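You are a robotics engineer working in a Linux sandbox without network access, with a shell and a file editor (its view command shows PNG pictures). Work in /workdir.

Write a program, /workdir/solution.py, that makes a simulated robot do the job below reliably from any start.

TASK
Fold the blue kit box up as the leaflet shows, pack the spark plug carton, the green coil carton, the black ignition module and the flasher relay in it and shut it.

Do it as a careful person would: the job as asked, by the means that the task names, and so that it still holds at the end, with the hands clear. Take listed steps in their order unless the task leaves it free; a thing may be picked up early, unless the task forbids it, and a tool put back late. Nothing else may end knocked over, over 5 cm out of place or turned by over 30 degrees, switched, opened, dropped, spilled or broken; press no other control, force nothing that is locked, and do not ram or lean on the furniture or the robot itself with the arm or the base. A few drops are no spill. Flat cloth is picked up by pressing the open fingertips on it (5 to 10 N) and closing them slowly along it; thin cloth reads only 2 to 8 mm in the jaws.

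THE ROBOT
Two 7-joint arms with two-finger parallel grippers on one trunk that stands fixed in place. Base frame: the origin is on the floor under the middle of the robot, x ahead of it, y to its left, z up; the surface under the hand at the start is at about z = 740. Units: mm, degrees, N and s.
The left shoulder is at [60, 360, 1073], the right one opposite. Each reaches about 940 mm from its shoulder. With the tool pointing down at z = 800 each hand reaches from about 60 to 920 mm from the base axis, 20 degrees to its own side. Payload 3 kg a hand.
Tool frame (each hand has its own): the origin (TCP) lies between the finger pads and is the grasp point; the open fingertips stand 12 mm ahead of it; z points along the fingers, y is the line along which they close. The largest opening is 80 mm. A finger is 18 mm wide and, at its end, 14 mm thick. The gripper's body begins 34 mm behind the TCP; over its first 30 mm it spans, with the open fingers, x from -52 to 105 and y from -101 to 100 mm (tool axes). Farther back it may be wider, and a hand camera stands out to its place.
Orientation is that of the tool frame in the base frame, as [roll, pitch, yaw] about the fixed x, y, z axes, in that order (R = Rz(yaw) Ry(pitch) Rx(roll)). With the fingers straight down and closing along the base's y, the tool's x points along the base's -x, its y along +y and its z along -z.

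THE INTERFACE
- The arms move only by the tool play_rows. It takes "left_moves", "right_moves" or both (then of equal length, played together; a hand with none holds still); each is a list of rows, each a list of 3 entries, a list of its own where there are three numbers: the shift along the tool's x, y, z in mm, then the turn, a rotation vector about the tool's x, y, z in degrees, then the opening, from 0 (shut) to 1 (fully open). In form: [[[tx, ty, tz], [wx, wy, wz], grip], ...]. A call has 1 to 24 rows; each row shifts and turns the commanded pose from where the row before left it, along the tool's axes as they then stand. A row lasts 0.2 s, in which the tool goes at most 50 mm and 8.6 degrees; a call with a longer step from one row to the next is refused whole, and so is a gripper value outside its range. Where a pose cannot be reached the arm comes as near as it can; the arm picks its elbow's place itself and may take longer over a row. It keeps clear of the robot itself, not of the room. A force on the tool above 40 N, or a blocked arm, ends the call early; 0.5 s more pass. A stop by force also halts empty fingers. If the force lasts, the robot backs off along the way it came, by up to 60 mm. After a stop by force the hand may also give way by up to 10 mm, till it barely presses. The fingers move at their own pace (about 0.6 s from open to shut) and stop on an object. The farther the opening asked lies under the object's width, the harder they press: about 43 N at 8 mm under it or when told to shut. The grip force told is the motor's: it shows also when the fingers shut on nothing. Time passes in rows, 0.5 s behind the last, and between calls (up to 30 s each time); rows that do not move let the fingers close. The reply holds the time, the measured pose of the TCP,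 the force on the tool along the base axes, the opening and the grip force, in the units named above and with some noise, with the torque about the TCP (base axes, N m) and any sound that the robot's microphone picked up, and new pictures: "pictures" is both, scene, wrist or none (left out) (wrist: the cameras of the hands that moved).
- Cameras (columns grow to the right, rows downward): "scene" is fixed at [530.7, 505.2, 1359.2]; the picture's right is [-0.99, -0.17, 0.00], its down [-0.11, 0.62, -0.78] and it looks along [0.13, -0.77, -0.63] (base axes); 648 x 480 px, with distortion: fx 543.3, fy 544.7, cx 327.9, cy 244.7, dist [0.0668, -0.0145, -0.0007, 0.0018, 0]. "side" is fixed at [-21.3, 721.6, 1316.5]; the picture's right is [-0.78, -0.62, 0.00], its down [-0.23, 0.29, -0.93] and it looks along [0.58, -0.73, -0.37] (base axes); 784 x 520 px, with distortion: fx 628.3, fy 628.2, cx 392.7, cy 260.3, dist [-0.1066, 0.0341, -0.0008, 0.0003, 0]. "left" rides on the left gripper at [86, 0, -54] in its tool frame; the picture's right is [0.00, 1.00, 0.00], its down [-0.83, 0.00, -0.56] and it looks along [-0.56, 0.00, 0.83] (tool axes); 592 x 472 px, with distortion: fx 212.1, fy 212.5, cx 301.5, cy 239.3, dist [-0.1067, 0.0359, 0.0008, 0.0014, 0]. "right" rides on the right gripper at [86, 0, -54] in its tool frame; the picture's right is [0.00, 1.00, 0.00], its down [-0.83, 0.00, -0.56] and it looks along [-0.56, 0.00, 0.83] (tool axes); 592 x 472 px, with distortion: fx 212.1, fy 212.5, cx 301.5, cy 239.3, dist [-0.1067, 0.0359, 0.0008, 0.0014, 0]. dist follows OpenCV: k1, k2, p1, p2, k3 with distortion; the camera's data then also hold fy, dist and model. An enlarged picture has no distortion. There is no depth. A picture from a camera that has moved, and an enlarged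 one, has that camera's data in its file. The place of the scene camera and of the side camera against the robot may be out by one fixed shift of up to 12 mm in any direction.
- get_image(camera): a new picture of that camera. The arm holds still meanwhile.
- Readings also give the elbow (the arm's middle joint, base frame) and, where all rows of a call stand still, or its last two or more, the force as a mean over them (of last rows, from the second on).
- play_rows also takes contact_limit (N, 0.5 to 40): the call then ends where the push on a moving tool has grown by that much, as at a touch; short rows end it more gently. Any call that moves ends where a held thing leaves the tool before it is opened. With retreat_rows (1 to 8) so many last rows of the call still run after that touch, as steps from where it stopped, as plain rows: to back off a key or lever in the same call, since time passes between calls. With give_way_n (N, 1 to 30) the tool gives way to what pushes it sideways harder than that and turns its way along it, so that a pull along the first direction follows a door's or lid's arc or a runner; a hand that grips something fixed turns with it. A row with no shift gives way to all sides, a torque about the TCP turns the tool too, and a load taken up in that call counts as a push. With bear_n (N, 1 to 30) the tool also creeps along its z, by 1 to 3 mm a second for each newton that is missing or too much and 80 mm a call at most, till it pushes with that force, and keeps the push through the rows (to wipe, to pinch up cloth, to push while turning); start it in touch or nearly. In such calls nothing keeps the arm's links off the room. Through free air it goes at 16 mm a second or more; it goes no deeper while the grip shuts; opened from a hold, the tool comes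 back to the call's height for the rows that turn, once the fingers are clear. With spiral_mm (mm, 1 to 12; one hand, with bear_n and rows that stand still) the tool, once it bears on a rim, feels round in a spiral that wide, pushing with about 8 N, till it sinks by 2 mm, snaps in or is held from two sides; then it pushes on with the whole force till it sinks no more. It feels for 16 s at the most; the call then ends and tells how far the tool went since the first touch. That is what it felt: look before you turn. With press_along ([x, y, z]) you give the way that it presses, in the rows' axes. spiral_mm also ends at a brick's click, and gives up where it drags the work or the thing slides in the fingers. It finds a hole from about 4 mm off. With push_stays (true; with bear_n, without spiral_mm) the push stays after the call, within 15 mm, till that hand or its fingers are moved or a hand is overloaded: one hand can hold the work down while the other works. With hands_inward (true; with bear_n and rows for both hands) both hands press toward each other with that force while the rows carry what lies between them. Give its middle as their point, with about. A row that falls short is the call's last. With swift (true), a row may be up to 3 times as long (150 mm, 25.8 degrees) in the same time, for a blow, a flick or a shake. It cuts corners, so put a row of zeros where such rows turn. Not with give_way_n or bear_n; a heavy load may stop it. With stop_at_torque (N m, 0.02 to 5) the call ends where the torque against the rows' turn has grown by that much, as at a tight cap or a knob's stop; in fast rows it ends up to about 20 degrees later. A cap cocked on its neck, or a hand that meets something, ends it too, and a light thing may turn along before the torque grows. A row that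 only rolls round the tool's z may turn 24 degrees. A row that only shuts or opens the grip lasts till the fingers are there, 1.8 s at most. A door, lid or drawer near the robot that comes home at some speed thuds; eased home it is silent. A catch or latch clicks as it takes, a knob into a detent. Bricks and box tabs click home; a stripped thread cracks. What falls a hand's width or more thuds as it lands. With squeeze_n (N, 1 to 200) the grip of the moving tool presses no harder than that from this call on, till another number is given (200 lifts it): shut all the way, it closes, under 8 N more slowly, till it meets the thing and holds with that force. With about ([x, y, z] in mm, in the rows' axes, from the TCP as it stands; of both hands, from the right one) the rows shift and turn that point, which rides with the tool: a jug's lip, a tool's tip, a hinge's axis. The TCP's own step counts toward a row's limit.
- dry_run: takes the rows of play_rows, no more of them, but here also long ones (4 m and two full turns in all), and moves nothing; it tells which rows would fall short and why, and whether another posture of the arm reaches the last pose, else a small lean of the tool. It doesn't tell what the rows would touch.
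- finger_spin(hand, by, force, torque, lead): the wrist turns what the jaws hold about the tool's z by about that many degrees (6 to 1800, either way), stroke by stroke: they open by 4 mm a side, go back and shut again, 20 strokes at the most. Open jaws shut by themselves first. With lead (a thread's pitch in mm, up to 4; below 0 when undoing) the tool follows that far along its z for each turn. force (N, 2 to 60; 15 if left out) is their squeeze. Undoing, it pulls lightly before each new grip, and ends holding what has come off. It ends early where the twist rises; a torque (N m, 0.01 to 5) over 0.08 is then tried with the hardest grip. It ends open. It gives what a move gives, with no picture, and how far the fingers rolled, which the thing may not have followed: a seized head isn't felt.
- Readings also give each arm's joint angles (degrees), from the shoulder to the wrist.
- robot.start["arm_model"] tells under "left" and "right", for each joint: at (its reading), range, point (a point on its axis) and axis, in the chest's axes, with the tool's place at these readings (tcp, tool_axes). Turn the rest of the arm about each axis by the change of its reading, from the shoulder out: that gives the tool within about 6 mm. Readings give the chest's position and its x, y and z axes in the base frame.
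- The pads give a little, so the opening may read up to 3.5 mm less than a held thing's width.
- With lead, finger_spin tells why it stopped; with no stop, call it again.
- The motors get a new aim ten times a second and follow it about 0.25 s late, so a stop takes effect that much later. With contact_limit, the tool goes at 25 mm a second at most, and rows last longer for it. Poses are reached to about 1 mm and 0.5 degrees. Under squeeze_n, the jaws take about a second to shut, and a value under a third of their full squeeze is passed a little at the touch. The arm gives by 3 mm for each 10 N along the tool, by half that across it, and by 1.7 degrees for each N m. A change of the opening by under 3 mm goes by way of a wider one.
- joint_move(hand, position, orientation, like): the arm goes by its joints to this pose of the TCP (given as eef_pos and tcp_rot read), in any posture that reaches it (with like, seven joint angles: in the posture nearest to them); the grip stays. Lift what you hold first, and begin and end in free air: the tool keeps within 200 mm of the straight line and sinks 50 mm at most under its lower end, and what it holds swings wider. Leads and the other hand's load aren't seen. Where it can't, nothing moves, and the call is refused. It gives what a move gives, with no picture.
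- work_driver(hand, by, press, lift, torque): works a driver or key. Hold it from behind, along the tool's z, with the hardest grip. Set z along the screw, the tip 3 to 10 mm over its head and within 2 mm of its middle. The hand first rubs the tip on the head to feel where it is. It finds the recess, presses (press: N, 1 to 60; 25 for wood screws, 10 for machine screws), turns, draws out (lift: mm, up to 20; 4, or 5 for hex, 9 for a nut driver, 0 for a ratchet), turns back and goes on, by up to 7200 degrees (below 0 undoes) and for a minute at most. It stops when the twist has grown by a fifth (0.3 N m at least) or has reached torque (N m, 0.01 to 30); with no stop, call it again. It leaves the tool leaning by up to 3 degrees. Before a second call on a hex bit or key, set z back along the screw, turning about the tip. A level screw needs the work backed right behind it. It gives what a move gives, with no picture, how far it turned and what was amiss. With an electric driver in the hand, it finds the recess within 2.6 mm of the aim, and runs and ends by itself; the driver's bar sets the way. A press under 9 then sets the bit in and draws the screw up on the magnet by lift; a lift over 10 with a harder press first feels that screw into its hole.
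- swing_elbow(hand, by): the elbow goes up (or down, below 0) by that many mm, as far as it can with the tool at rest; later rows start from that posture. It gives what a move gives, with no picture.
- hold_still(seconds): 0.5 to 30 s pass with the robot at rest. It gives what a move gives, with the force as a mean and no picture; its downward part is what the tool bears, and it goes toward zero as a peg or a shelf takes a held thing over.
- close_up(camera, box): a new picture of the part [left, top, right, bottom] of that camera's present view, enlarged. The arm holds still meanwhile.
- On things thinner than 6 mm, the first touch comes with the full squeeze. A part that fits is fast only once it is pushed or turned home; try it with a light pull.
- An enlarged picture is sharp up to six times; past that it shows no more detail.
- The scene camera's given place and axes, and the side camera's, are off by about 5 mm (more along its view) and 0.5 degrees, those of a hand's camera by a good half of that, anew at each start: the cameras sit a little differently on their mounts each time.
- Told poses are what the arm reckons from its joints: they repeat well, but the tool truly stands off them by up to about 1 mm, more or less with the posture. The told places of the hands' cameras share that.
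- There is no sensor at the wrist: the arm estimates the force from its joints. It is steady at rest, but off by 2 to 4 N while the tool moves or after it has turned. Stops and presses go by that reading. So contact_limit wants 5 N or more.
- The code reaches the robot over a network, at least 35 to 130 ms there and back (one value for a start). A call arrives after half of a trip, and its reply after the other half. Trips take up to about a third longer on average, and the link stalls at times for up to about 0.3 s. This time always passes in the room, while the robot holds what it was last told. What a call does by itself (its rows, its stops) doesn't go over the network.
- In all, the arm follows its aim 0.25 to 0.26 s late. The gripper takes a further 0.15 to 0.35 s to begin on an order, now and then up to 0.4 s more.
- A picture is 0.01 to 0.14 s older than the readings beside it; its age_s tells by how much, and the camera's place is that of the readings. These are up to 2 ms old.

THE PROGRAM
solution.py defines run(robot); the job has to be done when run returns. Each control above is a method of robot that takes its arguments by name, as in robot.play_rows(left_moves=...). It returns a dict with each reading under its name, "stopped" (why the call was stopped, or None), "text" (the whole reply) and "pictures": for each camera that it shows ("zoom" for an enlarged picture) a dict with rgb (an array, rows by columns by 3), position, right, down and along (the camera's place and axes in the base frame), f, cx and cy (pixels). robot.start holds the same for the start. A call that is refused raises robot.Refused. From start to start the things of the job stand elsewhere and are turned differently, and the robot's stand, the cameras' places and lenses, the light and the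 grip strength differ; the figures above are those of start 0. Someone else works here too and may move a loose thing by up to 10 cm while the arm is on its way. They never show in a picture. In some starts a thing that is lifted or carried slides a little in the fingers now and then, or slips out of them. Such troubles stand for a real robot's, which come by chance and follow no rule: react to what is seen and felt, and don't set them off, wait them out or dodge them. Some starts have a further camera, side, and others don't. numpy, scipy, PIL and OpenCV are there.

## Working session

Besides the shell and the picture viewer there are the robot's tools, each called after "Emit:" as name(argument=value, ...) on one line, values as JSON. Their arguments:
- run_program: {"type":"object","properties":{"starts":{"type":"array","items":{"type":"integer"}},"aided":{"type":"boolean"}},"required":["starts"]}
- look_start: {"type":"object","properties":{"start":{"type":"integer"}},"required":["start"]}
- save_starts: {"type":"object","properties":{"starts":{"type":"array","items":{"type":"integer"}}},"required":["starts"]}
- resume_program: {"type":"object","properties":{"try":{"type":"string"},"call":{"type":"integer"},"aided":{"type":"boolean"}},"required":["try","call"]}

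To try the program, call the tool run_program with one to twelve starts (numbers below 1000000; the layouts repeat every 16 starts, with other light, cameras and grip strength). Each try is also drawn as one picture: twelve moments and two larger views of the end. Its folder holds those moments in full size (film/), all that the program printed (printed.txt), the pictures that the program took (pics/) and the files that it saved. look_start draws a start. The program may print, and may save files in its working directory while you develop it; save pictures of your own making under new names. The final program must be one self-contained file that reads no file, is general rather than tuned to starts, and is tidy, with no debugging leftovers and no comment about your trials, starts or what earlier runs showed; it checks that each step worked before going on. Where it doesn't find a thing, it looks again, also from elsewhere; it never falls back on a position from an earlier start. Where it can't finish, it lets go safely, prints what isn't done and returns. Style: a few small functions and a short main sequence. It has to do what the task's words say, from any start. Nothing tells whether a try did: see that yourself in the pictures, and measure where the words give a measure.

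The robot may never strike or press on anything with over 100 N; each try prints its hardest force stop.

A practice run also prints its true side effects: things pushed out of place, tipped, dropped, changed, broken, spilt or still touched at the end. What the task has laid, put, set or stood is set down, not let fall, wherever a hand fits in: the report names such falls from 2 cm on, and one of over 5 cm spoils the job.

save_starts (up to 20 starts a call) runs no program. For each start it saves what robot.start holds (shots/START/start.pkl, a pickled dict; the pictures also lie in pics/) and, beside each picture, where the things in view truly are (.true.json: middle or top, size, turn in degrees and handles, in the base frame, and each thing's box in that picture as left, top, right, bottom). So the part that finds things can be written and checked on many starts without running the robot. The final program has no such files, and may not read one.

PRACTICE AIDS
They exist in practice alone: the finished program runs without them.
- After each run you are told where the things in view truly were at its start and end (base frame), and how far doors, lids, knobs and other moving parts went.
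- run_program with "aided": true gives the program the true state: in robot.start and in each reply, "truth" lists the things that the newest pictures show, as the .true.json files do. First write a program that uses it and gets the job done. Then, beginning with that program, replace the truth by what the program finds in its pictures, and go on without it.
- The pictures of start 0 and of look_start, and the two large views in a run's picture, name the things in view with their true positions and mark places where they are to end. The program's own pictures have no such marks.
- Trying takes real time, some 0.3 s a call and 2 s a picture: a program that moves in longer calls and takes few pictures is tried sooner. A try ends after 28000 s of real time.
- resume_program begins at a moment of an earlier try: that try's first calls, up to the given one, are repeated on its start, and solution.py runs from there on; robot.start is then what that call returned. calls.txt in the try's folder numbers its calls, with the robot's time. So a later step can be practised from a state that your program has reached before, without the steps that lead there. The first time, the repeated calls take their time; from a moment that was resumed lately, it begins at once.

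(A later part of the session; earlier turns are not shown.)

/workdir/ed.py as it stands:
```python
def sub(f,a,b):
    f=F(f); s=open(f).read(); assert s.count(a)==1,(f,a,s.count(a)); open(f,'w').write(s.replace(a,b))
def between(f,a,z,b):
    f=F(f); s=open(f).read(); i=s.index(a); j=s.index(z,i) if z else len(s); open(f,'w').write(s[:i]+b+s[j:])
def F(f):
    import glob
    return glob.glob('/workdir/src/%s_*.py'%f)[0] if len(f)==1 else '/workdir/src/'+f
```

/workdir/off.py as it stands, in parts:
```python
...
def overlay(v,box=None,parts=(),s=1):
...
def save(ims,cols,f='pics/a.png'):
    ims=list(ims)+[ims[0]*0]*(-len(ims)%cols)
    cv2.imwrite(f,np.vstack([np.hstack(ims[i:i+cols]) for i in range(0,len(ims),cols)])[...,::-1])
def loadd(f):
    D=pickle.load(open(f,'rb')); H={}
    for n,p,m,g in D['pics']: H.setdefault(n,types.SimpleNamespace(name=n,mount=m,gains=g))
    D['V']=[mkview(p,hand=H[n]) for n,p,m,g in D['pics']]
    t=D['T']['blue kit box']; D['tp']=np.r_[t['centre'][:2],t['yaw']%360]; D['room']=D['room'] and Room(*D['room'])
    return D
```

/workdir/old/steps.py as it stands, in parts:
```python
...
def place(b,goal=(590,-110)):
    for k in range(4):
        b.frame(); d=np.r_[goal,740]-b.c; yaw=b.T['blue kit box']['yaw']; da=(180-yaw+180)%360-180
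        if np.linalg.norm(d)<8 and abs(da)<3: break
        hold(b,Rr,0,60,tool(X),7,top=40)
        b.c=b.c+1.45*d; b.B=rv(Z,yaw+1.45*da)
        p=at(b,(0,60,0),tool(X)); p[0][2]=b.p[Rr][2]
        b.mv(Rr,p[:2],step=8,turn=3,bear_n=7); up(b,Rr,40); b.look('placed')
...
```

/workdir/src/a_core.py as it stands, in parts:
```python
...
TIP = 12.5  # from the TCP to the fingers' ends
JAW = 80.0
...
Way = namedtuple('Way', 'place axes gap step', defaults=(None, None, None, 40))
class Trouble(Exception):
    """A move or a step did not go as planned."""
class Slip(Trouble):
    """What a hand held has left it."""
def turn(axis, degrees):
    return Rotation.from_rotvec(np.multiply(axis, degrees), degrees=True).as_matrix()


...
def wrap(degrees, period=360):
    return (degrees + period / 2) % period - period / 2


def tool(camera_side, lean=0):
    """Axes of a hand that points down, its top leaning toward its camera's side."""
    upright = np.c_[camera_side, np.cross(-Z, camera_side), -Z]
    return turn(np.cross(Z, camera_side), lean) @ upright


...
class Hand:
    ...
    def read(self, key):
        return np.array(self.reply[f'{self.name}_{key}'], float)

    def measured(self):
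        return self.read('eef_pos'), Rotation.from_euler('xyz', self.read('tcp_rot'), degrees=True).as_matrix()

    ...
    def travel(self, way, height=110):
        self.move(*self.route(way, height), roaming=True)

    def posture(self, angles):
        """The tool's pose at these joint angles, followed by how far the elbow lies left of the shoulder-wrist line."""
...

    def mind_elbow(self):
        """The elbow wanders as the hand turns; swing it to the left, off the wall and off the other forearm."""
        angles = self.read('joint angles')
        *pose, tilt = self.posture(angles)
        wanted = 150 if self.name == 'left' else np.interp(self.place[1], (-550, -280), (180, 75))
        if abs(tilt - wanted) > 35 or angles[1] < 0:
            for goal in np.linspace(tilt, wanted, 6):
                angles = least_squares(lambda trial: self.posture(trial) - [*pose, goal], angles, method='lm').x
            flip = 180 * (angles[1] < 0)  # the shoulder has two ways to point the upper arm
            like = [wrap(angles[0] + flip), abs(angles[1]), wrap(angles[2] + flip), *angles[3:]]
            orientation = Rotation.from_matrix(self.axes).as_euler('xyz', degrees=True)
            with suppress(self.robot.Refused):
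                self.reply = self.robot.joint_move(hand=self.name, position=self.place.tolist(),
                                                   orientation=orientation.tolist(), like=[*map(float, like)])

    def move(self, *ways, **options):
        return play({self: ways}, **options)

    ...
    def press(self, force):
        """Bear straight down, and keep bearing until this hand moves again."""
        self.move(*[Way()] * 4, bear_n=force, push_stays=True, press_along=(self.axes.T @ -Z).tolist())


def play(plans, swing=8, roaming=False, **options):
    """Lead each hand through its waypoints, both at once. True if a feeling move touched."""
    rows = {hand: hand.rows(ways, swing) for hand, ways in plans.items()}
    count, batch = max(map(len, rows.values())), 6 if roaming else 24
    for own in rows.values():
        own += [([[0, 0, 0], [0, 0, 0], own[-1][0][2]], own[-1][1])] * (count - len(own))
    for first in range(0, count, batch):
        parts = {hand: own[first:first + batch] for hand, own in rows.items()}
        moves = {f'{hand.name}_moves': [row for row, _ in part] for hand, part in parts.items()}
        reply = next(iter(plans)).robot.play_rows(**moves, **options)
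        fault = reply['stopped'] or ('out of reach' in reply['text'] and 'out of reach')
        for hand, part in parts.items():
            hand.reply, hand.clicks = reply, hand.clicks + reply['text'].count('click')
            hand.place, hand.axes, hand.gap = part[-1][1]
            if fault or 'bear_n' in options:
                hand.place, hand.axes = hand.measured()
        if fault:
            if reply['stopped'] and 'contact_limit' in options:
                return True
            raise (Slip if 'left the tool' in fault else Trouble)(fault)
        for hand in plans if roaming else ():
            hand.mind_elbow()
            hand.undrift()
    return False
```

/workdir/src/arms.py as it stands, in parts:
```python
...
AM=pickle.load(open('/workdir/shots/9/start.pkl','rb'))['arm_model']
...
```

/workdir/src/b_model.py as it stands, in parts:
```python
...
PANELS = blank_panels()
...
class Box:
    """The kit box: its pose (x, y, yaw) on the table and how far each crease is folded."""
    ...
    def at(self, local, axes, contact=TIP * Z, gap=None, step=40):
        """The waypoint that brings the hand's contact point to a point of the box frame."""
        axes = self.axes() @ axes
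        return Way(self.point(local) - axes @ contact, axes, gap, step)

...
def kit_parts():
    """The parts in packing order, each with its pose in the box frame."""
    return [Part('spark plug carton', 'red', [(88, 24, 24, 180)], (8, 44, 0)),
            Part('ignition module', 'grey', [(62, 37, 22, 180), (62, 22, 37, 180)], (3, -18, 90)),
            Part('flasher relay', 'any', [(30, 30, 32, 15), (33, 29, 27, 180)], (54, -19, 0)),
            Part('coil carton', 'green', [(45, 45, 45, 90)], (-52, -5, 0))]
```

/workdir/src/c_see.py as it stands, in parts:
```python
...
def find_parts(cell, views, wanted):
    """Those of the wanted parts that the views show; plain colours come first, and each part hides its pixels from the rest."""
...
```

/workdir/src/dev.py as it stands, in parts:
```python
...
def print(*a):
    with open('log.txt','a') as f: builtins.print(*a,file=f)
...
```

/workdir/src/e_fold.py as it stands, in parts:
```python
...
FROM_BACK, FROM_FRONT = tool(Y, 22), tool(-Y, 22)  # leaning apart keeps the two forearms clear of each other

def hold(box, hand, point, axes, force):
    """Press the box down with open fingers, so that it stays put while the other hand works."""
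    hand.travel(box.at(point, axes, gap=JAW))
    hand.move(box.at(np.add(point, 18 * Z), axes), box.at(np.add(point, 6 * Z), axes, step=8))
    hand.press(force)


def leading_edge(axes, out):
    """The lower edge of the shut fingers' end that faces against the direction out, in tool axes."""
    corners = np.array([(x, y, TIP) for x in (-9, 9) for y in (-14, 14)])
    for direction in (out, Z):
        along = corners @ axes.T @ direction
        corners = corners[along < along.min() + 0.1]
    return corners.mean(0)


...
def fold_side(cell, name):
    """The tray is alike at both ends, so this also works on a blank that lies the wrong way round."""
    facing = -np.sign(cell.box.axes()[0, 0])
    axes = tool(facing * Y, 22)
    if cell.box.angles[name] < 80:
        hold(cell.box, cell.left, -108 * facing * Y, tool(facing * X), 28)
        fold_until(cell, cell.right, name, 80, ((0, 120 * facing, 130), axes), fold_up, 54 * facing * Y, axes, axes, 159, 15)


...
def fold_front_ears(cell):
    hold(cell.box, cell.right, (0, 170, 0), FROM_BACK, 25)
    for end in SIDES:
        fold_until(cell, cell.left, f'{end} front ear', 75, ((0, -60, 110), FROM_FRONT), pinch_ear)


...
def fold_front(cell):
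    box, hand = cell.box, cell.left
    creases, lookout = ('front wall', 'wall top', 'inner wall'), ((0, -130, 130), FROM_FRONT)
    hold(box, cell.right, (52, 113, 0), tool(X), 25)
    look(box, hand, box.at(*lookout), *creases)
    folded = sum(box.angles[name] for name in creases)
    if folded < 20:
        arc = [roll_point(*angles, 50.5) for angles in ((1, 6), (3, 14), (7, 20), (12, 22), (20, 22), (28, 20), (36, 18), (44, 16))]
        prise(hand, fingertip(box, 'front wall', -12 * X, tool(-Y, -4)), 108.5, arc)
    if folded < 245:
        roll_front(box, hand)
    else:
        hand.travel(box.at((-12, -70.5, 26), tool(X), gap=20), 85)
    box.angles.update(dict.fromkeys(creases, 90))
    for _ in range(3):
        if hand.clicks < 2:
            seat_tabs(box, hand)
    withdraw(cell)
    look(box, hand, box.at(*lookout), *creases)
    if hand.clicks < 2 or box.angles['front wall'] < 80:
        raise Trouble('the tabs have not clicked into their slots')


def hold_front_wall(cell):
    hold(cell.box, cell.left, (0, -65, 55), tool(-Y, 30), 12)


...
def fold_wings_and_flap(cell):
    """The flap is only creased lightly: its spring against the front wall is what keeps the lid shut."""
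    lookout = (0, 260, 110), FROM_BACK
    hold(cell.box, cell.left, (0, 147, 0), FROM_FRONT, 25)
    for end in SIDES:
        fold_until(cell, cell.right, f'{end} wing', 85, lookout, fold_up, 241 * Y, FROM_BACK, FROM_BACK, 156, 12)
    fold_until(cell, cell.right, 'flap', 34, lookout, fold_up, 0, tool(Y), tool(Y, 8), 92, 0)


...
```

```bash
cd /workdir
for s in 2; do echo == $s; cut -c1-230 runs/079_start$s/log.txt | grep -vE 'drift| parts |CLOSE' | awk '/STEP 2/,/STEP 3/' | head -50; done;  echo == 0; cut -c1-230 runs/079_start0/log.txt | grep -vE 'drift|CLOSE' | awk '/STEP 0/,/STEP 1/'; echo == 1;  cut -c1-230 runs/079_start1/log.txt | grep -vE 'drift|CLOSE| box ' | awk '/STEP 0/,/STEP 1/;/STEP 8/,0'
```

```text
== 2
STEP 2 fold_sides #159 t=197 real 173
  #162 t=199 box lr [600.7 -95.9 182.4] err [ 1.7 -1.9  0.4] 
    #166 t=206 stopped in row 3 (left hand): the force on the too ['stopped in row 3 (left hand): the force on the tool passed its limit at 40 N (the readings are from after the stop); the commanded pose is now the mea'] l [596.1 
  TROUBLE #166 stopped in row 3 (left hand): the force on the tool passed its limit at 40 N (the readings are from after the stop); the commanded pose is now the mea [('fold_sides', 965), ('fold_side', 959), ('hold', 865), ('press
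  #172 t=212 box lr [600.1 -94.9 182.5] err [ 1.1 -0.9  0.5] 
  #182 t=225 box r [599.1 -95.5 182.1] err [-0.9 -1.5  0.1] 
    #188 t=243 None [] r [ 539.2 -147.9  775. ] F[-4.8 -3.1 11.8] w0.0
  #193 t=263 box r [602.3 -95.4 182.6] err [ 0.3 -0.4 -0.4] NS=92/91 NFE=-18/-19 NBE=-19/-19
  #199 t=270 box lr [603.  -95.6 182.9] err [ 1.  -1.6 -0.1] NS=92 NFE=-18/-19 NBE=-19/-19
  #215 t=296 box lr [ 593.3 -108.8  179.9] err [ 1.3 -0.8 -0.1] NS=92 NFE=-18/-19 NBE=-19/-19
    #219 t=302 stopped in row 2 (left hand): the force on the too ['stopped in row 2 (left hand): the force on the tool passed its limit at 40 N (the readings are from after the stop); the commanded pose is now the mea'] l [593.7 
  TROUBLE #219 stopped in row 2 (left hand): the force on the tool passed its limit at 40 N (the readings are from after the stop); the commanded pose is now the mea [('fold_sides', 968), ('fold_side', 959), ('hold', 865), ('press
  #225 t=309 box lr [ 593.4 -108.8  179.9] err [ 1.4 -0.8 -0.1] NS=92 NFE=-18/-19 NBE=-19/-19
  #228 t=312 box lr [ 593.4 -108.9  179.9] err [ 1.4 -0.9 -0.1] NS=92 NFE=-18/-19 NBE=-19/-19
  #238 t=327 box r [ 591.8 -110.   179.7] err [-0.2 -1.  -0.3] NS=92/90 NFE=-18/-19 NBE=-19/-19
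  #249 t=364 box r [ 591.8 -110.5  179.2] err [-0.2 -0.5  0.2] NS=92/90 NFE=-18/-19 NBE=-19/-19 FS=92/91 FFE=-15/-18 FBE=-19/-18
STEP 3 fold_front_ears #249 t=364 real 331
== 0
STEP 0 slide_blank #0 t=0 real 0
  room [ 505. -687.  213.  854. -424.   46.]
  #5 t=9 box lr [ 704.2 -190.6  159.8] err [ 2.2  1.4 -0.2] 
  #5 parts flasher[805 78 -11]e[0 4 1] spark[597 -516 41]e[1 1 -1] ignition[575 111 86]e[6 3 -1] coil[796 -538 1]e[-1 3 -2]
  #13 parts spark[596 -514 41]e[0 3 -1]
  #18 pick spark plug carton right [ 596.5 -514.9  762. ] roll 41 lean -0 w 23.4
  #25 put spark plug carton [ 590. -540.  762.]
  #28 t=33 box lr [ 704.4 -190.6  159.8] err [ 2.4  1.4 -0.2] 
  #28 parts flasher[805 78 0]e[1 4 -3] spark[589 -539 0]e[1 1 0] ignition[575 111 89]e[6 3 2] coil[795 -538 3]e[-2 2 1]
  #36 parts flasher[802 74 22]e[-2 -1 4] ignition[570 105 86]e[1 -2 -1]
  #41 pick ignition module left [570.9 105.5 762. ] roll -94 lean -0 w 37.4
    #45 t=50 stopped in row 2 (left hand): the held thing left  ['stopped in row 2 (left hand): the held thing left the tool; the commanded pose is now the measured one'] l [665.3 130.1 774.9] F[0.5 0.6 0.6] w0.0
  #47 put ignition module [665. 130. 762.]
  #53 t=58 box lr [ 704.  -190.5  159.8] err [ 2.   1.5 -0.2] 
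  #53 parts flasher[805 80 -7]e[0 5 4] spark[589 -539 0]e[0 1 0] ignition[660 133 90]e[4 2 1] coil[794 -538 3]e[-2 2 1]
  #66 t=80 box lr [ 635.  -137.5  158.4] err [ 3.   1.5 -0.6] 
  #66 parts flasher[805 79 27]e[0 4 -6] spark[590 -539 0]e[1 1 0] ignition[664 134 93]e[7 3 5] coil[795 -538 3]e[-2 2 1]
  #79 t=100 box lr [ 615.1 -120.5  158.7] err [-0.9  1.5 -0.3] 
  #79 parts flasher[806 78 5]e[2 4 2] spark[588 -539 0]e[0 1 0] ignition[662 134 90]e[5 3 1] coil[795 -538 3]e[-2 2 0]
STEP 1 calibrate #79 t=100 real 94
== 1
STEP 0 slide_blank #0 t=0 real 0
  room [ 496. -699.  216.  845. -505.  -17.]
  #5 parts flasher[658 104 22]e[-6 7 -2] spark[727 -540 63]e[-2 -7 -1] ignition[586 90 -33]e[-1 6 -9] coil[730 -643 15]e[-3 -9 -5]
  #12 parts flasher[663 103 0]e[-2 6 6] ignition[587 91 -30]e[0 6 -5]
  #17 pick flasher relay left [663.5 103.1 762. ] roll -30 lean -0 w 30.0
  #23 put flasher relay [680. 130. 762.]
  #26 parts flasher[678 136 -2]e[-5 6 3] spark[727 -539 63]e[-2 -6 -1] ignition[586 91 -33]e[-1 6 -9] coil[730 -644 15]e[-3 -10 -5]
  #34 parts spark[729 -535 63]e[1 -3 -1] coil[734 -643 18]e[2 -9 -1]
  #39 pick spark plug carton right [ 729.6 -535.8  762. ] roll 64 lean 0 w 23.5
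  #46 put spark plug carton [ 725. -540.  762.]
  #51 parts flasher[678 134 3]e[-4 5 -6] spark[724 -546 0]e[-2 -7 0] ignition[584 92 -33]e[-2 7 -9] coil[731 -645 15]e[-2 -10 -5]
  #56 parts flasher[682 135 -3]e[-1 5 1] ignition[587 91 -22]e[0 6 2]
  #61 pick ignition module left [587.  91. 762.] roll -22 lean 0 w 37.9
    #64 t=76 stopped in row 2 (left hand): the held thing left  ['stopped in row 2 (left hand): the held thing left the tool; the commanded pose is now the measured one'] l [587.6  91.  818.6] F[ 0.8 -0.3  0.2] w0.0
  #64 put ignition module [770. 130. 762.]
  TROUBLE #64 stopped in row 2 (left hand): the held thing left the tool; the commanded pose is now the measured one [('slide_blank', 810), ('clear_table', 788), ('relocate', 775), ('g', 1233)]
  #70 parts flasher[678 136 -3]e[-5 6 1] spark[723 -546 0]e[-4 -7 0] ignition[564 123 -18]e[-4 6 -2] coil[731 -645 15]e[-2 -10 -5]
  #75 parts ignition[566 121 -15]e[-2 4 2]
  #80 pick ignition module left [566.1 121.5 762. ] roll -15 lean -0 w 37.7
  #88 put ignition module [770. 180. 762.]
  #94 parts flasher[679 135 -7]e[-4 5 -2] spark[724 -546 0]e[-2 -7 0] ignition[768 191 0]e[-6 12 1] coil[731 -646 13]e[-2 -11 -6]
  #107 parts flasher[679 135 -7]e[-4 5 -2] spark[724 -546 0]e[-3 -7 0] ignition[768 191 0]e[-6 12 1] coil[730 -643 15]e[-3 -9 -5]
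  #120 parts flasher[678 136 -9]e[-5 6 -4] spark[724 -546 0]e[-3 -7 0] ignition[768 191 0]e[-6 12 1] coil[730 -644 13]e[-2 -10 -6]
STEP 1 calibrate #120 t=150 real 136
STEP 8 pack #448 t=813 real 769
  #457 parts flasher[685 129 18]e[2 0 -6] spark[725 -541 0]e[-1 -2 0] ignition[775 186 0]e[1 7 1] coil[733 -639 17]e[0 -4 -3]
  #463 parts spark[725 -539 0]e[-1 0 0] coil[733 -637 17]e[0 -2 -3]
  #468 pick spark plug carton right [ 725.9 -539.   762. ] roll 0 lean -0 w 23.5
  #477 put spark plug carton [ 582.4 -154.7  763.5]
  #483 parts flasher[685 129 18]e[2 0 -6] ignition[773 186 -2]e[-1 6 -1] coil[732 -638 16]e[-1 -3 -4]
  #488 parts flasher[683 129 -9]e[0 0 -5] ignition[775 183 1]e[1 3 2]
  #493 pick ignition module left [775. 183. 762.] roll 2 lean -0 w 37.7
  #501 put ignition module [587.7 -93.1 763.5]
  #506 parts flasher[685 129 7]e[2 -1 -2] coil[732 -638 16]e[-1 -4 -4]
  #510 parts flasher[683 129 11]e[1 0 1]
  #515 pick flasher relay left [683.9 129.5 762. ] roll -34 lean -0 w 30.0
  #522 put flasher relay [536.6 -91.  763.5]
  #526 parts coil[732 -637 16]e[-1 -2 -4]
  #531 parts coil[733 -637 19]e[0 -2 0]
  #536 pick coil carton right [ 733.2 -637.   774. ] roll -70 lean 10 w 44.0
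  #542 put coil carton [ 740. -630.  774.]
  #547 parts coil[739 -633 0]e[-1 -5 0]
  #554 parts coil[739 -631 0]e[0 -3 0]
  #559 pick coil carton right [ 739.6 -631.1  774. ] roll -90 lean -0 w 44.0
    #561 t=962 stopped in row 12 (right hand): the held thing lef ['heard: thud', 'stopped in row 12 (right hand): the held thing left the tool; the commanded pose is now the measured one'] r [ 740.  -630.4  941.5] F[-2.9 -0.1  0.
  #561 put coil carton [ 642.4 -105.9  775.5]
  TROUBLE #561 stopped in row 12 (right hand): the held thing left the tool; the commanded pose is now the measured one [('pack', 1079), ('relocate', 772), ('g', 1233), ('put', 687)]
  #570 parts coil[739 -644 0]e[0 -4 0]
  #576 parts coil[739 -642 0]e[0 -2 0]
  #581 pick coil carton right [ 739.  -642.2  774. ] roll -90 lean 10 w 43.8
  #587 put coil carton [ 740. -630.  774.]
  #592 parts coil[739 -632 0]e[-1 -4 0]
  #599 parts coil[739 -631 0]e[0 -3 0]
  #603 pick coil carton right [ 739.9 -631.8  797.6] roll -90 lean 0 w 68.7
  TROUBLE #603 the fingers met something beside the coil carton [('pack', 1079), ('relocate', 771), ('g', 1233), ('pick', 653)]
  #611 parts coil[795 -648 3]e[0 -6 4]
  #617 parts coil[796 -644 0]e[0 -2 0]
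  #623 pick coil carton right [ 796.5 -644.1  774. ] roll -90 lean 10 w 44.0
  #632 put coil carton [ 770. -580.  774.]
  #637 parts coil[769 -582 0]e[0 -2 0]
    #642 t=1061 stopped (right hand): the force on the tool passed ['stopped (right hand): the force on the tool passed its limit at 40 N (the readings are from after the stop); the commanded pose is now the measured on']
  #643 parts coil[768 -579 0]e[0 0 0]
  #649 pick coil carton right [ 768.9 -579.9  774. ] roll 0 lean 0 w 44.0
  #659 put coil carton [ 642.7 -105.4  775.5]
  #664 parts 
  #668 parts flasher[556 -152 26]*e[22 -62 -32] spark[591 -104 93]e[9 49 -86] ignition[514 -92 -11]e[-73 -1 80] coil[645 -104 -2]e[4 0 -2]
  #675 parts NOT:ignition
  #678 parts ignition[894 -69 105]*e[306 22 16]
  TROUBLE #679 cannot get at the ignition module [('pack', 1079), ('relocate', 777), ('pull_out', 758)]
#681 ~~~~~~~^^^^^^^^^^^^^^^^^^^^^^^^^^^^^
  File "solution.py", line 1162, in attempt
    return step(cell)
  File "solution.py", line 1079, in pack
    relocate(cell, cell.loose()[0], packing=True)
    ~~~~~~~~^^^^^^^^^^^^^^^^^^^^^^^^^^^^^^^^^^^^^
  File "solution.py", line 777, in relocate
    pull_out(cell, hand, part)
    ~~~~~~~~^^^^^^^^^^^^^^^^^^
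  File "solution.py", line 758, in pull_out
    raise Trouble(f'cannot get at the {part.name}')
<run_path>.Trouble: cannot get at the ignition module
```

```bash
cd /workdir && cat t3.py; ls runs/079_start1/d06[6-9]*; ls runs/079_start2/d*parts* | tail -3; cat > t7.py <<'E'
exec(open('off.py').read())
ims=[]
for f in sys.argv[1:]:
    D=loadd(f); c=types.SimpleNamespace(room=D['room'],parts=kit_parts())
    A={k:(D['T'][k]['now'] if k in D['T'] else 0) for k in PANELS}; c.box=Box(D['tp'],A)
    for p,q in zip(c.parts,D['parts']): p.pose,p.shape=q
    W=[p for p in c.parts if p.name in D['wanted']]
    F=find_parts(c,D['V'],W)
    for p in W:
        t=D['T'].get(p.name); print(f[-26:-10],p.name,p in F,p.pose,p.shapes.index(p.shape),t and (t['centre'],t['yaw']))
    for v in D['V']:
        m=np.dstack([v.maps['any']*255,v.maps['grey']*255,v.maps['card']*128]).astype(np.uint8); m[~v.clear]//=3
        ims+=[overlay(v,None,c.parts,s=1.2),cv2.resize(m,None,fx=1.2,fy=1.2)]
save(ims,2)
E
python3 t7.py runs/079_start1/d0668_parts.pkl $(ls runs/079_start2/d*parts* | tail -1)
```

```text
from off import *
def cellof(D):
    c=types.SimpleNamespace(parts=kit_parts(),room=D['room'])
    for p,q in zip(c.parts,D['parts']): p.pose,p.shape=q
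    return c
def perr(c,F,T):
    return ' '.join('%s%s%s'%(p.name.split()[0],'*'*p.shapes.index(p.shape),np.int32(np.round(np.r_[p.pose[:2]-T[p.name]['centre'][:2],wrap(p.pose[2]-T[p.name]['yaw'],p.shape[3])])) if p.name in T else '?') for p in c.parts if p in F)
if __name__=='__main__':
  for f in sys.argv[1:]:
    D=loadd(f); c=cellof(D)
    if f.endswith(('03_parts.pkl','04_parts.pkl','05_parts.pkl')): c.room=find_room(D['V'])
    t=time.time(); F=find_parts(c,D['V'],[p for p in c.parts if p.name in D.get('wanted',[p.name])]); print(f[5:],perr(c,F,D['T']),'%.1f'%(time.time()-t))
runs/079_start1/d0664_box.pkl
runs/079_start1/d0664_parts.pkl
runs/079_start1/d0668_parts.pkl
runs/079_start1/d0675_box.pkl
runs/079_start1/d0675_parts.pkl
runs/079_start1/d0678_box.pkl
runs/079_start1/d0678_parts.pkl
runs/079_start2/d0575_parts.pkl
runs/079_start2/d0579_parts.pkl
runs/079_start2/d0584_parts.pkl
079_start1/d0668 spark plug carton True [ 591.9  -104.     93.75] 0 ([583.0, -153.0, 754.0], 0.0)
079_start1/d0668 ignition module True [514.9  -92.   -11.25] 0 ([588.0, -91.0, 753.0], 89.0)
079_start1/d0668 flasher relay True [ 556.5  -152.5    26.25] 1 ([535.0, -91.0, 762.0], 58.0)
079_start1/d0668 coil carton True [ 645.9  -104.5    -2.25] 0 ([642.0, -104.0, 764.0], -90.0)
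```

View /workdir/pics/a.png

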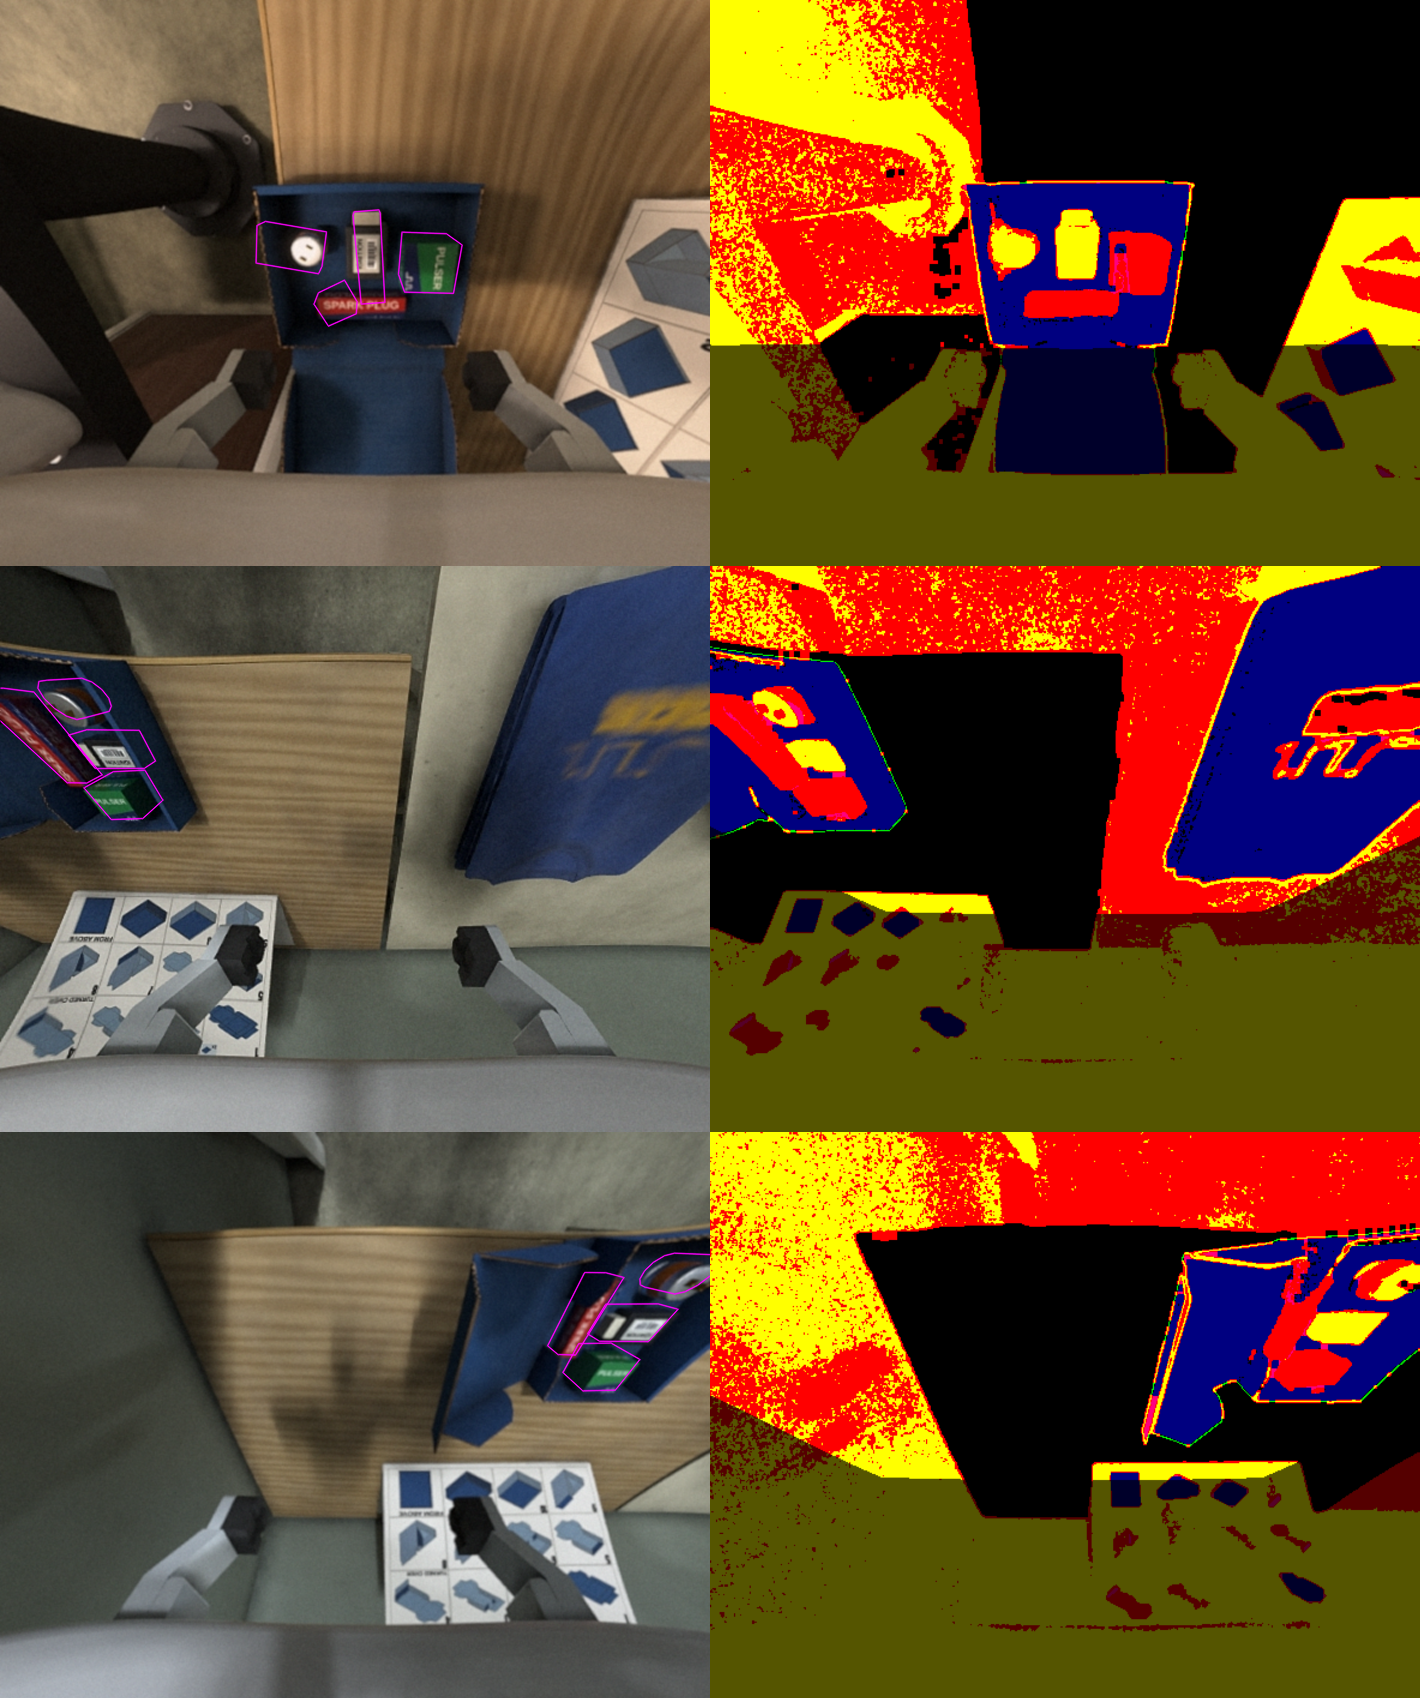

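```bash
cd /workdir && awk '$1>=633 && $1<=646' runs/079_start1/arms.txt | tr -s ' '; grep -h '#642' runs/079_start1/log.txt | cut -c200-500; for s in 0 1 2 5; do echo $s $(grep -c ' j ' runs/079_start$s/arms.txt); done; python3 - <<'E'
import re,numpy as np
exec(open('/workdir/off.py').read())
exec(open('/workdir/src/arms.py').read())
import types
for s in (1,2):
    rows=[]
    for l in open(f'/workdir/runs/079_start{s}/arms.txt'):
        v=[np.array(x.split(),float) for x in re.findall(r'\[([^\]]*)\]',l)]; rows.append((int(l.split()[0]),' j ' in l,v))
    def tcp(name,a):
        m=AM[name]; A=np.eye(3); o=np.zeros(3)
        for an,z,p,ax in zip(a,m['at'],m['point'],m['axis']):
            j=A@p+o; A=A@turn(ax,an-z); o=j-A@p
        return A@m['tcp']+o
    out=[]
    for (n0,_,a),(n,j,b) in zip(rows,rows[1:]):
        if j:
            for name,k in (('left',2),('right',5)):
                if abs(a[k]-b[k]).max()>3:
                    P=np.array([tcp(name,a[k]+(b[k]-a[k])*t) for t in np.linspace(0,1,11)]); d=P-P[0]; i=np.linalg.norm(d,axis=1).argmax()
                    out.append('%d%s%s%s'%(n,name[0],np.int32(d[i]).tolist(),'F' if a[k][1]<0 else ''))
    print(' '.join(out))
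E
```

```text
633 251 plate/fore door 247 p [ 583 200 1000] [ 195 467 1349] [-67 28 88 127 -41 51 45] [ 653 -481 943] [ 274 -165 1225] [ 58 59 -83 115 72 66 -53]
634 355 plate/elbow door 159 j [ 583 200 1000] [ 195 467 1349] [-67 28 88 127 -41 51 45] [ 653 -480 943] [ 250 -253 1315] [ 49 33 -65 118 46 46 -41]
635 375 hand/plate door 170 p [ 583 200 1000] [ 195 467 1349] [-67 28 88 127 -41 51 45] [ 582 -421 999] [ 151 -242 1364] [ 85 24 -94 132 36 46 -32]
640 355 plate/elbow door 133 p [ 583 200 1000] [ 195 467 1349] [-67 28 88 127 -41 51 45] [ 699 -521 912] [ 309 -278 1267] [ 32 44 -55 101 44 55 -40]
641 393 hand/elbow door 64 p [ 582 200 1000] [ 195 467 1349] [-67 28 88 127 -41 51 45] [ 769 -580 859] [ 369 -348 1177] [ 13 60 -47 73 45 64 -37]
642 371 hand/fore door 78 j [ 583 200 1000] [ 195 467 1349] [-67 28 88 127 -41 51 45] [ 754 -599 846] [ 375 -334 1151] [ 17 68 -58 73 57 70 -40]
645 371 hand/fore door 80 p [ 583 200 1000] [ 195 466 1350] [-67 28 88 127 -41 51 45] [ 768 -581 858] [ 374 -331 1155] [ 17 67 -57 71 56 71 -40]
646 307 hand/fore door 111 j [ 583 200 1000] [ 195 468 1349] [-67 28 88 127 -41 51 45] [ 769 -579 859] [ 381 -301 1084] [ 25 86 -84 70 85 86 -45]
 now the measured on']

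0 58
1 74
2 77
5 63
2l[-21, -9, -84] 3r[-22, -1, -83]F 33r[-13, -15, -13] 48r[-6, -5, -7] 85l[-7, -13, -6] 90l[-6, -12, -6] 92l[0, -6, 3] 96r[-7, -4, -13] 103r[4, -9, 3] 105r[-7, -2, -22]F 109r[-4, -3, -10] 116r[2, -1, 2] 118r[-8, -3, -23]F 131l[-53, 41, -133] 140l[1, -4, 7] 142l[4, 6, 2] 149r[0, -2, -5] 155r[-8, 8, 1] 160r[-10, -3, -40]F 170r[0, -2, -1] 213l[1, -10, 20] 223l[-4, -1, -2] 225l[4, 2, 1] 230l[-1, -12, 4] 247l[-25, -16, -25] 257l[-13, -10, -5] 263l[-6, 0, -28] 264r[1, -1, 11] 269r[-7, -7, -14] 274l[7, 12, -2] 276l[-3, -2, -3] 281l[1, -5, 3] 288l[-6, -5, -8] 306l[-1, -2, 7] 307r[-7, -5, -21]F 309l[8, 11, 2] 311l[4, 0, 8] 316l[-5, 2, -9] 318l[7, 5, 3] 323l[4, -3, 8] 325l[12, 15, 2] 352l[5, 3, 7] 354l[-6, 0, -21] 356l[0, -6, 3] 360r[-5, -3, -15] 362r[10, -10, 11] 370r[-8, 2, -33] 372r[-1, 13, -5] 381r[-3, 0, -6] 430l[-2, -2, -1] 432l[-5, -4, -4] 446r[2, 6, 3] 450l[0, -6, 9] 451r[-2, 10, -5] 453l[-8, -9, -18] 455l[0, -6, 3] 462r[-5, -10, -7] 472r[-9, -12, -20] 479r[0, -1, -6] 481r[-3, 6, -6] 552r[-6, -2, -7] 566r[2, -3, 7] 598r[-13, -17, -10] 607r[-10, -16, -9] 616r[-6, -13, 0] 620r[-1, -2, 2] 627r[-9, -9, -8] 634r[-10, -9, -11] 642r[-18, -15, -24] 646r[6, 12, 2] 653r[-11, -25, -20] 662r[-10, -2, -25]F
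2l[-21, -6, -79] 3r[-19, -3, -79]F 24r[-12, -14, -14] 30r[-8, -14, -11] 32r[5, 5, 4] 84l[4, 0, 6] 86l[-13, -23, -14] 90l[3, -1, 1] 98l[-5, -6, -8] 107r[7, 2, 12] 114r[-6, 0, -16] 116r[-2, -5, -3] 129l[-54, 47, -146] 138l[-5, -1, -5] 140l[-3, -4, -8] 147r[-4, 10, 0] 153r[-1, 9, 4] 158r[-13, -1, -45]F 178r[1, 6, 3] 196l[-3, -2, 10] 201r[-7, -11, -10] 203r[0, -7, -7] 209r[-3, -1, -7] 211r[-7, 1, -19]F 213r[-1, 12, -4] 234r[4, -7, 1] 252l[0, 3, 7] 262l[-3, 0, -3] 264l[-4, -4, -2] 269l[3, 3, -4] 286l[-8, -3, -8] 296l[4, 9, 0] 301l[-2, -3, -2] 303l[4, -4, 5] 304r[0, -2, 8] 309r[-6, -7, -13] 314l[-2, 0, -2] 316l[-7, -6, -1] 321l[0, 10, -6] 328l[-1, 0, -1] 346l[0, -5, 8] 347r[-10, -4, -20]F 349l[-2, -2, -4] 351l[-5, -3, -4] 356l[-7, -8, 0] 358l[-7, -4, -12] 363l[-1, 3, -8] 365l[-5, -4, -4] 392l[0, 0, 5] 394l[-5, -5, -13] 396l[0, 4, 1] 405r[-2, -2, -6] 454l[-1, -2, 6] 456l[7, 0, 8] 470r[1, 0, 0] 474l[-1, -8, 7] 475r[0, 1, -1] 477l[-7, -6, -17] 479l[0, -6, 3] 494r[-1, 9, -1] 502r[-3, -5, -5] 509l[-9, -15, -10] 520l[-15, -10, -8] 527l[-1, 0, -6] 555r[-21, -29, -26] 565r[-16, -30, -39] 573r[-10, -9, -36]F 587l[-16, -7, -10] 592r[7, 1, 4] 594r[2, 0, 1] 599l[0, 2, 4] 615r[2, 5, 5] 620l[0, 2, -16] 622l[-8, -3, -25] 623r[0, 0, 24]
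```

```bash
cd /workdir && awk '$1>=124 && $1<=142' runs/079_start1/arms.txt | tr -s ' ' | cut -d']' -f1-3; grep -c REFUSED runs/079_start*/log.txt; grep -A1 -E '^(640|641|645|130|2) ' runs/079_start1/calls.txt | tr '\n' ';'; cut -c1-400 src/arms.py | head -3
```

```text
124 238 col/plate door 169 p [585 34 942] [ 284 368 1311] [-20 34 58 111 -41 54 96
125 78 col/plate door 169 p [ 590 -166 875] [ 234 121 1212] [ 59 50 -21 73 18 59 118
126 75 col/plate door 168 j [ 589 -167 873] [ 233 121 1213] [ 60 50 -21 73 18 58 118
127 63 col/plate door 168 p [ 590 -198 862] [ 209 79 1147] [ 73 67 -49 61 48 70 118
128 61 col/plate door 168 j [ 589 -200 862] [ 209 79 1146] [ 73 67 -49 61 48 70 118
130 59 col/plate door 168 p [ 590 -179 896] [ 201 88 1185] [ 73 59 -45 68 41 68 80
131 60 col/plate door 168 j [ 589 -179 895] [ 338 222 1173] [ 14 62 53 67 -48 71 117
132 72 col/plate door 168 p [ 589 -154 936] [ 344 254 1195] [ 6 60 60 73 -51 74 74
133 73 hand/hand door 168 p [ 590 -150 942] [ 343 257 1197] [ 5 59 61 73 -51 75 66
135 106 col/plate door 168 p [ 589 -121 909] [ 356 291 1190] [ -1 62 64 81 -57 72 31
136 150 col/plate door 168 p [589 -86 869] [ 370 326 1170] [ -8 66 68 88 -64 70 -11
137 157 col/plate door 168 p [589 -80 862] [ 371 333 1167] [ -9 67 68 89 -65 70 -18
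139 259 col/plate door 168 p [586 35 920] [ 330 432 1241] [-31 53 73 110 -60 62 15
140 260 col/plate door 168 j [587 36 919] [ 297 381 1295] [-22 37 59 112 -43 50 6
141 349 plate/plate door 168 p [583 177 987] [ 178 381 1377] [-50 12 71 128 -19 42 26
142 357 hand/plate door 168 j [583 176 989] [ 209 453 1347] [-60 27 83 126 -40 49 39
runs/079_start0/log.txt:0
runs/079_start1/log.txt:0
runs/079_start2/log.txt:0
runs/079_start5/log.txt:0
2 6.1 s joint_move;3 10.5 s joint_move;--;130 165.0 s play_rows;131 168.7 s joint_move;--;640 1058.2 s play_rows;641 1059.4 s play_rows;642 1060.8 s joint_move;--;645 1062.2 s play_rows;646 1064.0 s joint_move;
import pickle
AM=pickle.load(open('/workdir/shots/9/start.pkl','rb'))['arm_model']
```

```bash
cd /workdir && python3 - <<'E'
from ed import *
between('a','    def mind_elbow','    def move(','''    def take_posture(self, angles):
        flip = 180 * (angles[1] < 0)  # the shoulder has two ways to point the upper arm
        like = [wrap(angles[0] + flip), abs(angles[1]), wrap(angles[2] + flip), *angles[3:]]
        orientation = Rotation.from_matrix(self.axes).as_euler('xyz', degrees=True)
        with suppress(self.robot.Refused):
            self.reply = self.robot.joint_move(hand=self.name, position=self.place.tolist(),
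                                               orientation=orientation.tolist(), like=[*map(float, like)])
            if self.reply['stopped']:
                self.place, self.axes = self.measured()
                raise Trouble(self.reply['stopped'])

    def mind_elbow(self):
        """Swing the wandering elbow to the left, off the wall and the other forearm; small swings leave the hand still."""
        angles = taken = self.read('joint angles')
        *pose, tilt = self.posture(angles)
        wanted = 150 if self.name == 'left' else np.interp(self.place[1], (-550, -280), (180, 75))
        if abs(tilt - wanted) > 35 or angles[1] < 0:
            for goal in np.linspace(tilt, wanted, 16):
                angles = least_squares(lambda trial: self.posture(trial) - [*pose, goal], angles, method='lm').x
                if goal == wanted or angles[1] > 0 and np.abs(angles - taken).max() > 10:
                    self.take_posture(taken := angles)

''')
sub('a',"""        if fault:
            if reply['stopped'] and 'contact_limit' in options:
                return True
            raise (Slip if 'left the tool' in fault else Trouble)(fault)
""","""        if fault and 'left the tool' in fault:
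            raise Slip(fault)
        if reply['stopped'] and 'contact_limit' in options:
            return True
        if fault:
            raise Trouble(fault)
""")
between('e','def hold(','def leading_edge','''def hold(box, hand, point, axes, force):
    """Press the box down with open fingers, so that it stays put while the other hand works."""
    touch = box.at(point, axes, (9, 0, TIP), JAW, 5)
    hand.travel(touch)
    hand.move(Way(touch.place + 15 * Z), touch)
    hand.press(force)


''')
sub('e',"hold(cell.box, cell.left, -108 * facing * Y, tool(facing * X), 28)","hold(cell.box, cell.left, facing * (9 * X - 108 * Y), tool(facing * X), 27)")
sub('e',"(0, 170, 0), FROM_BACK","(0, 178, 0), FROM_BACK")
sub('e',"(52, 113, 0)","(61, 113, 0)")
sub('e',"(0, -65, 55), tool(-Y, 30)","(0, -72.5, 54), tool(-Y, 30)")
sub('e',"(0, 147, 0), FROM_FRONT","(0, 139, 0), FROM_FRONT")
E
python3 t7.py runs/079_start1/d0678_parts.pkl
```

```text
079_start1/d0678 ignition module True [894. -69. 105.] 1 ([588.0, -91.0, 753.0], 89.0)
```

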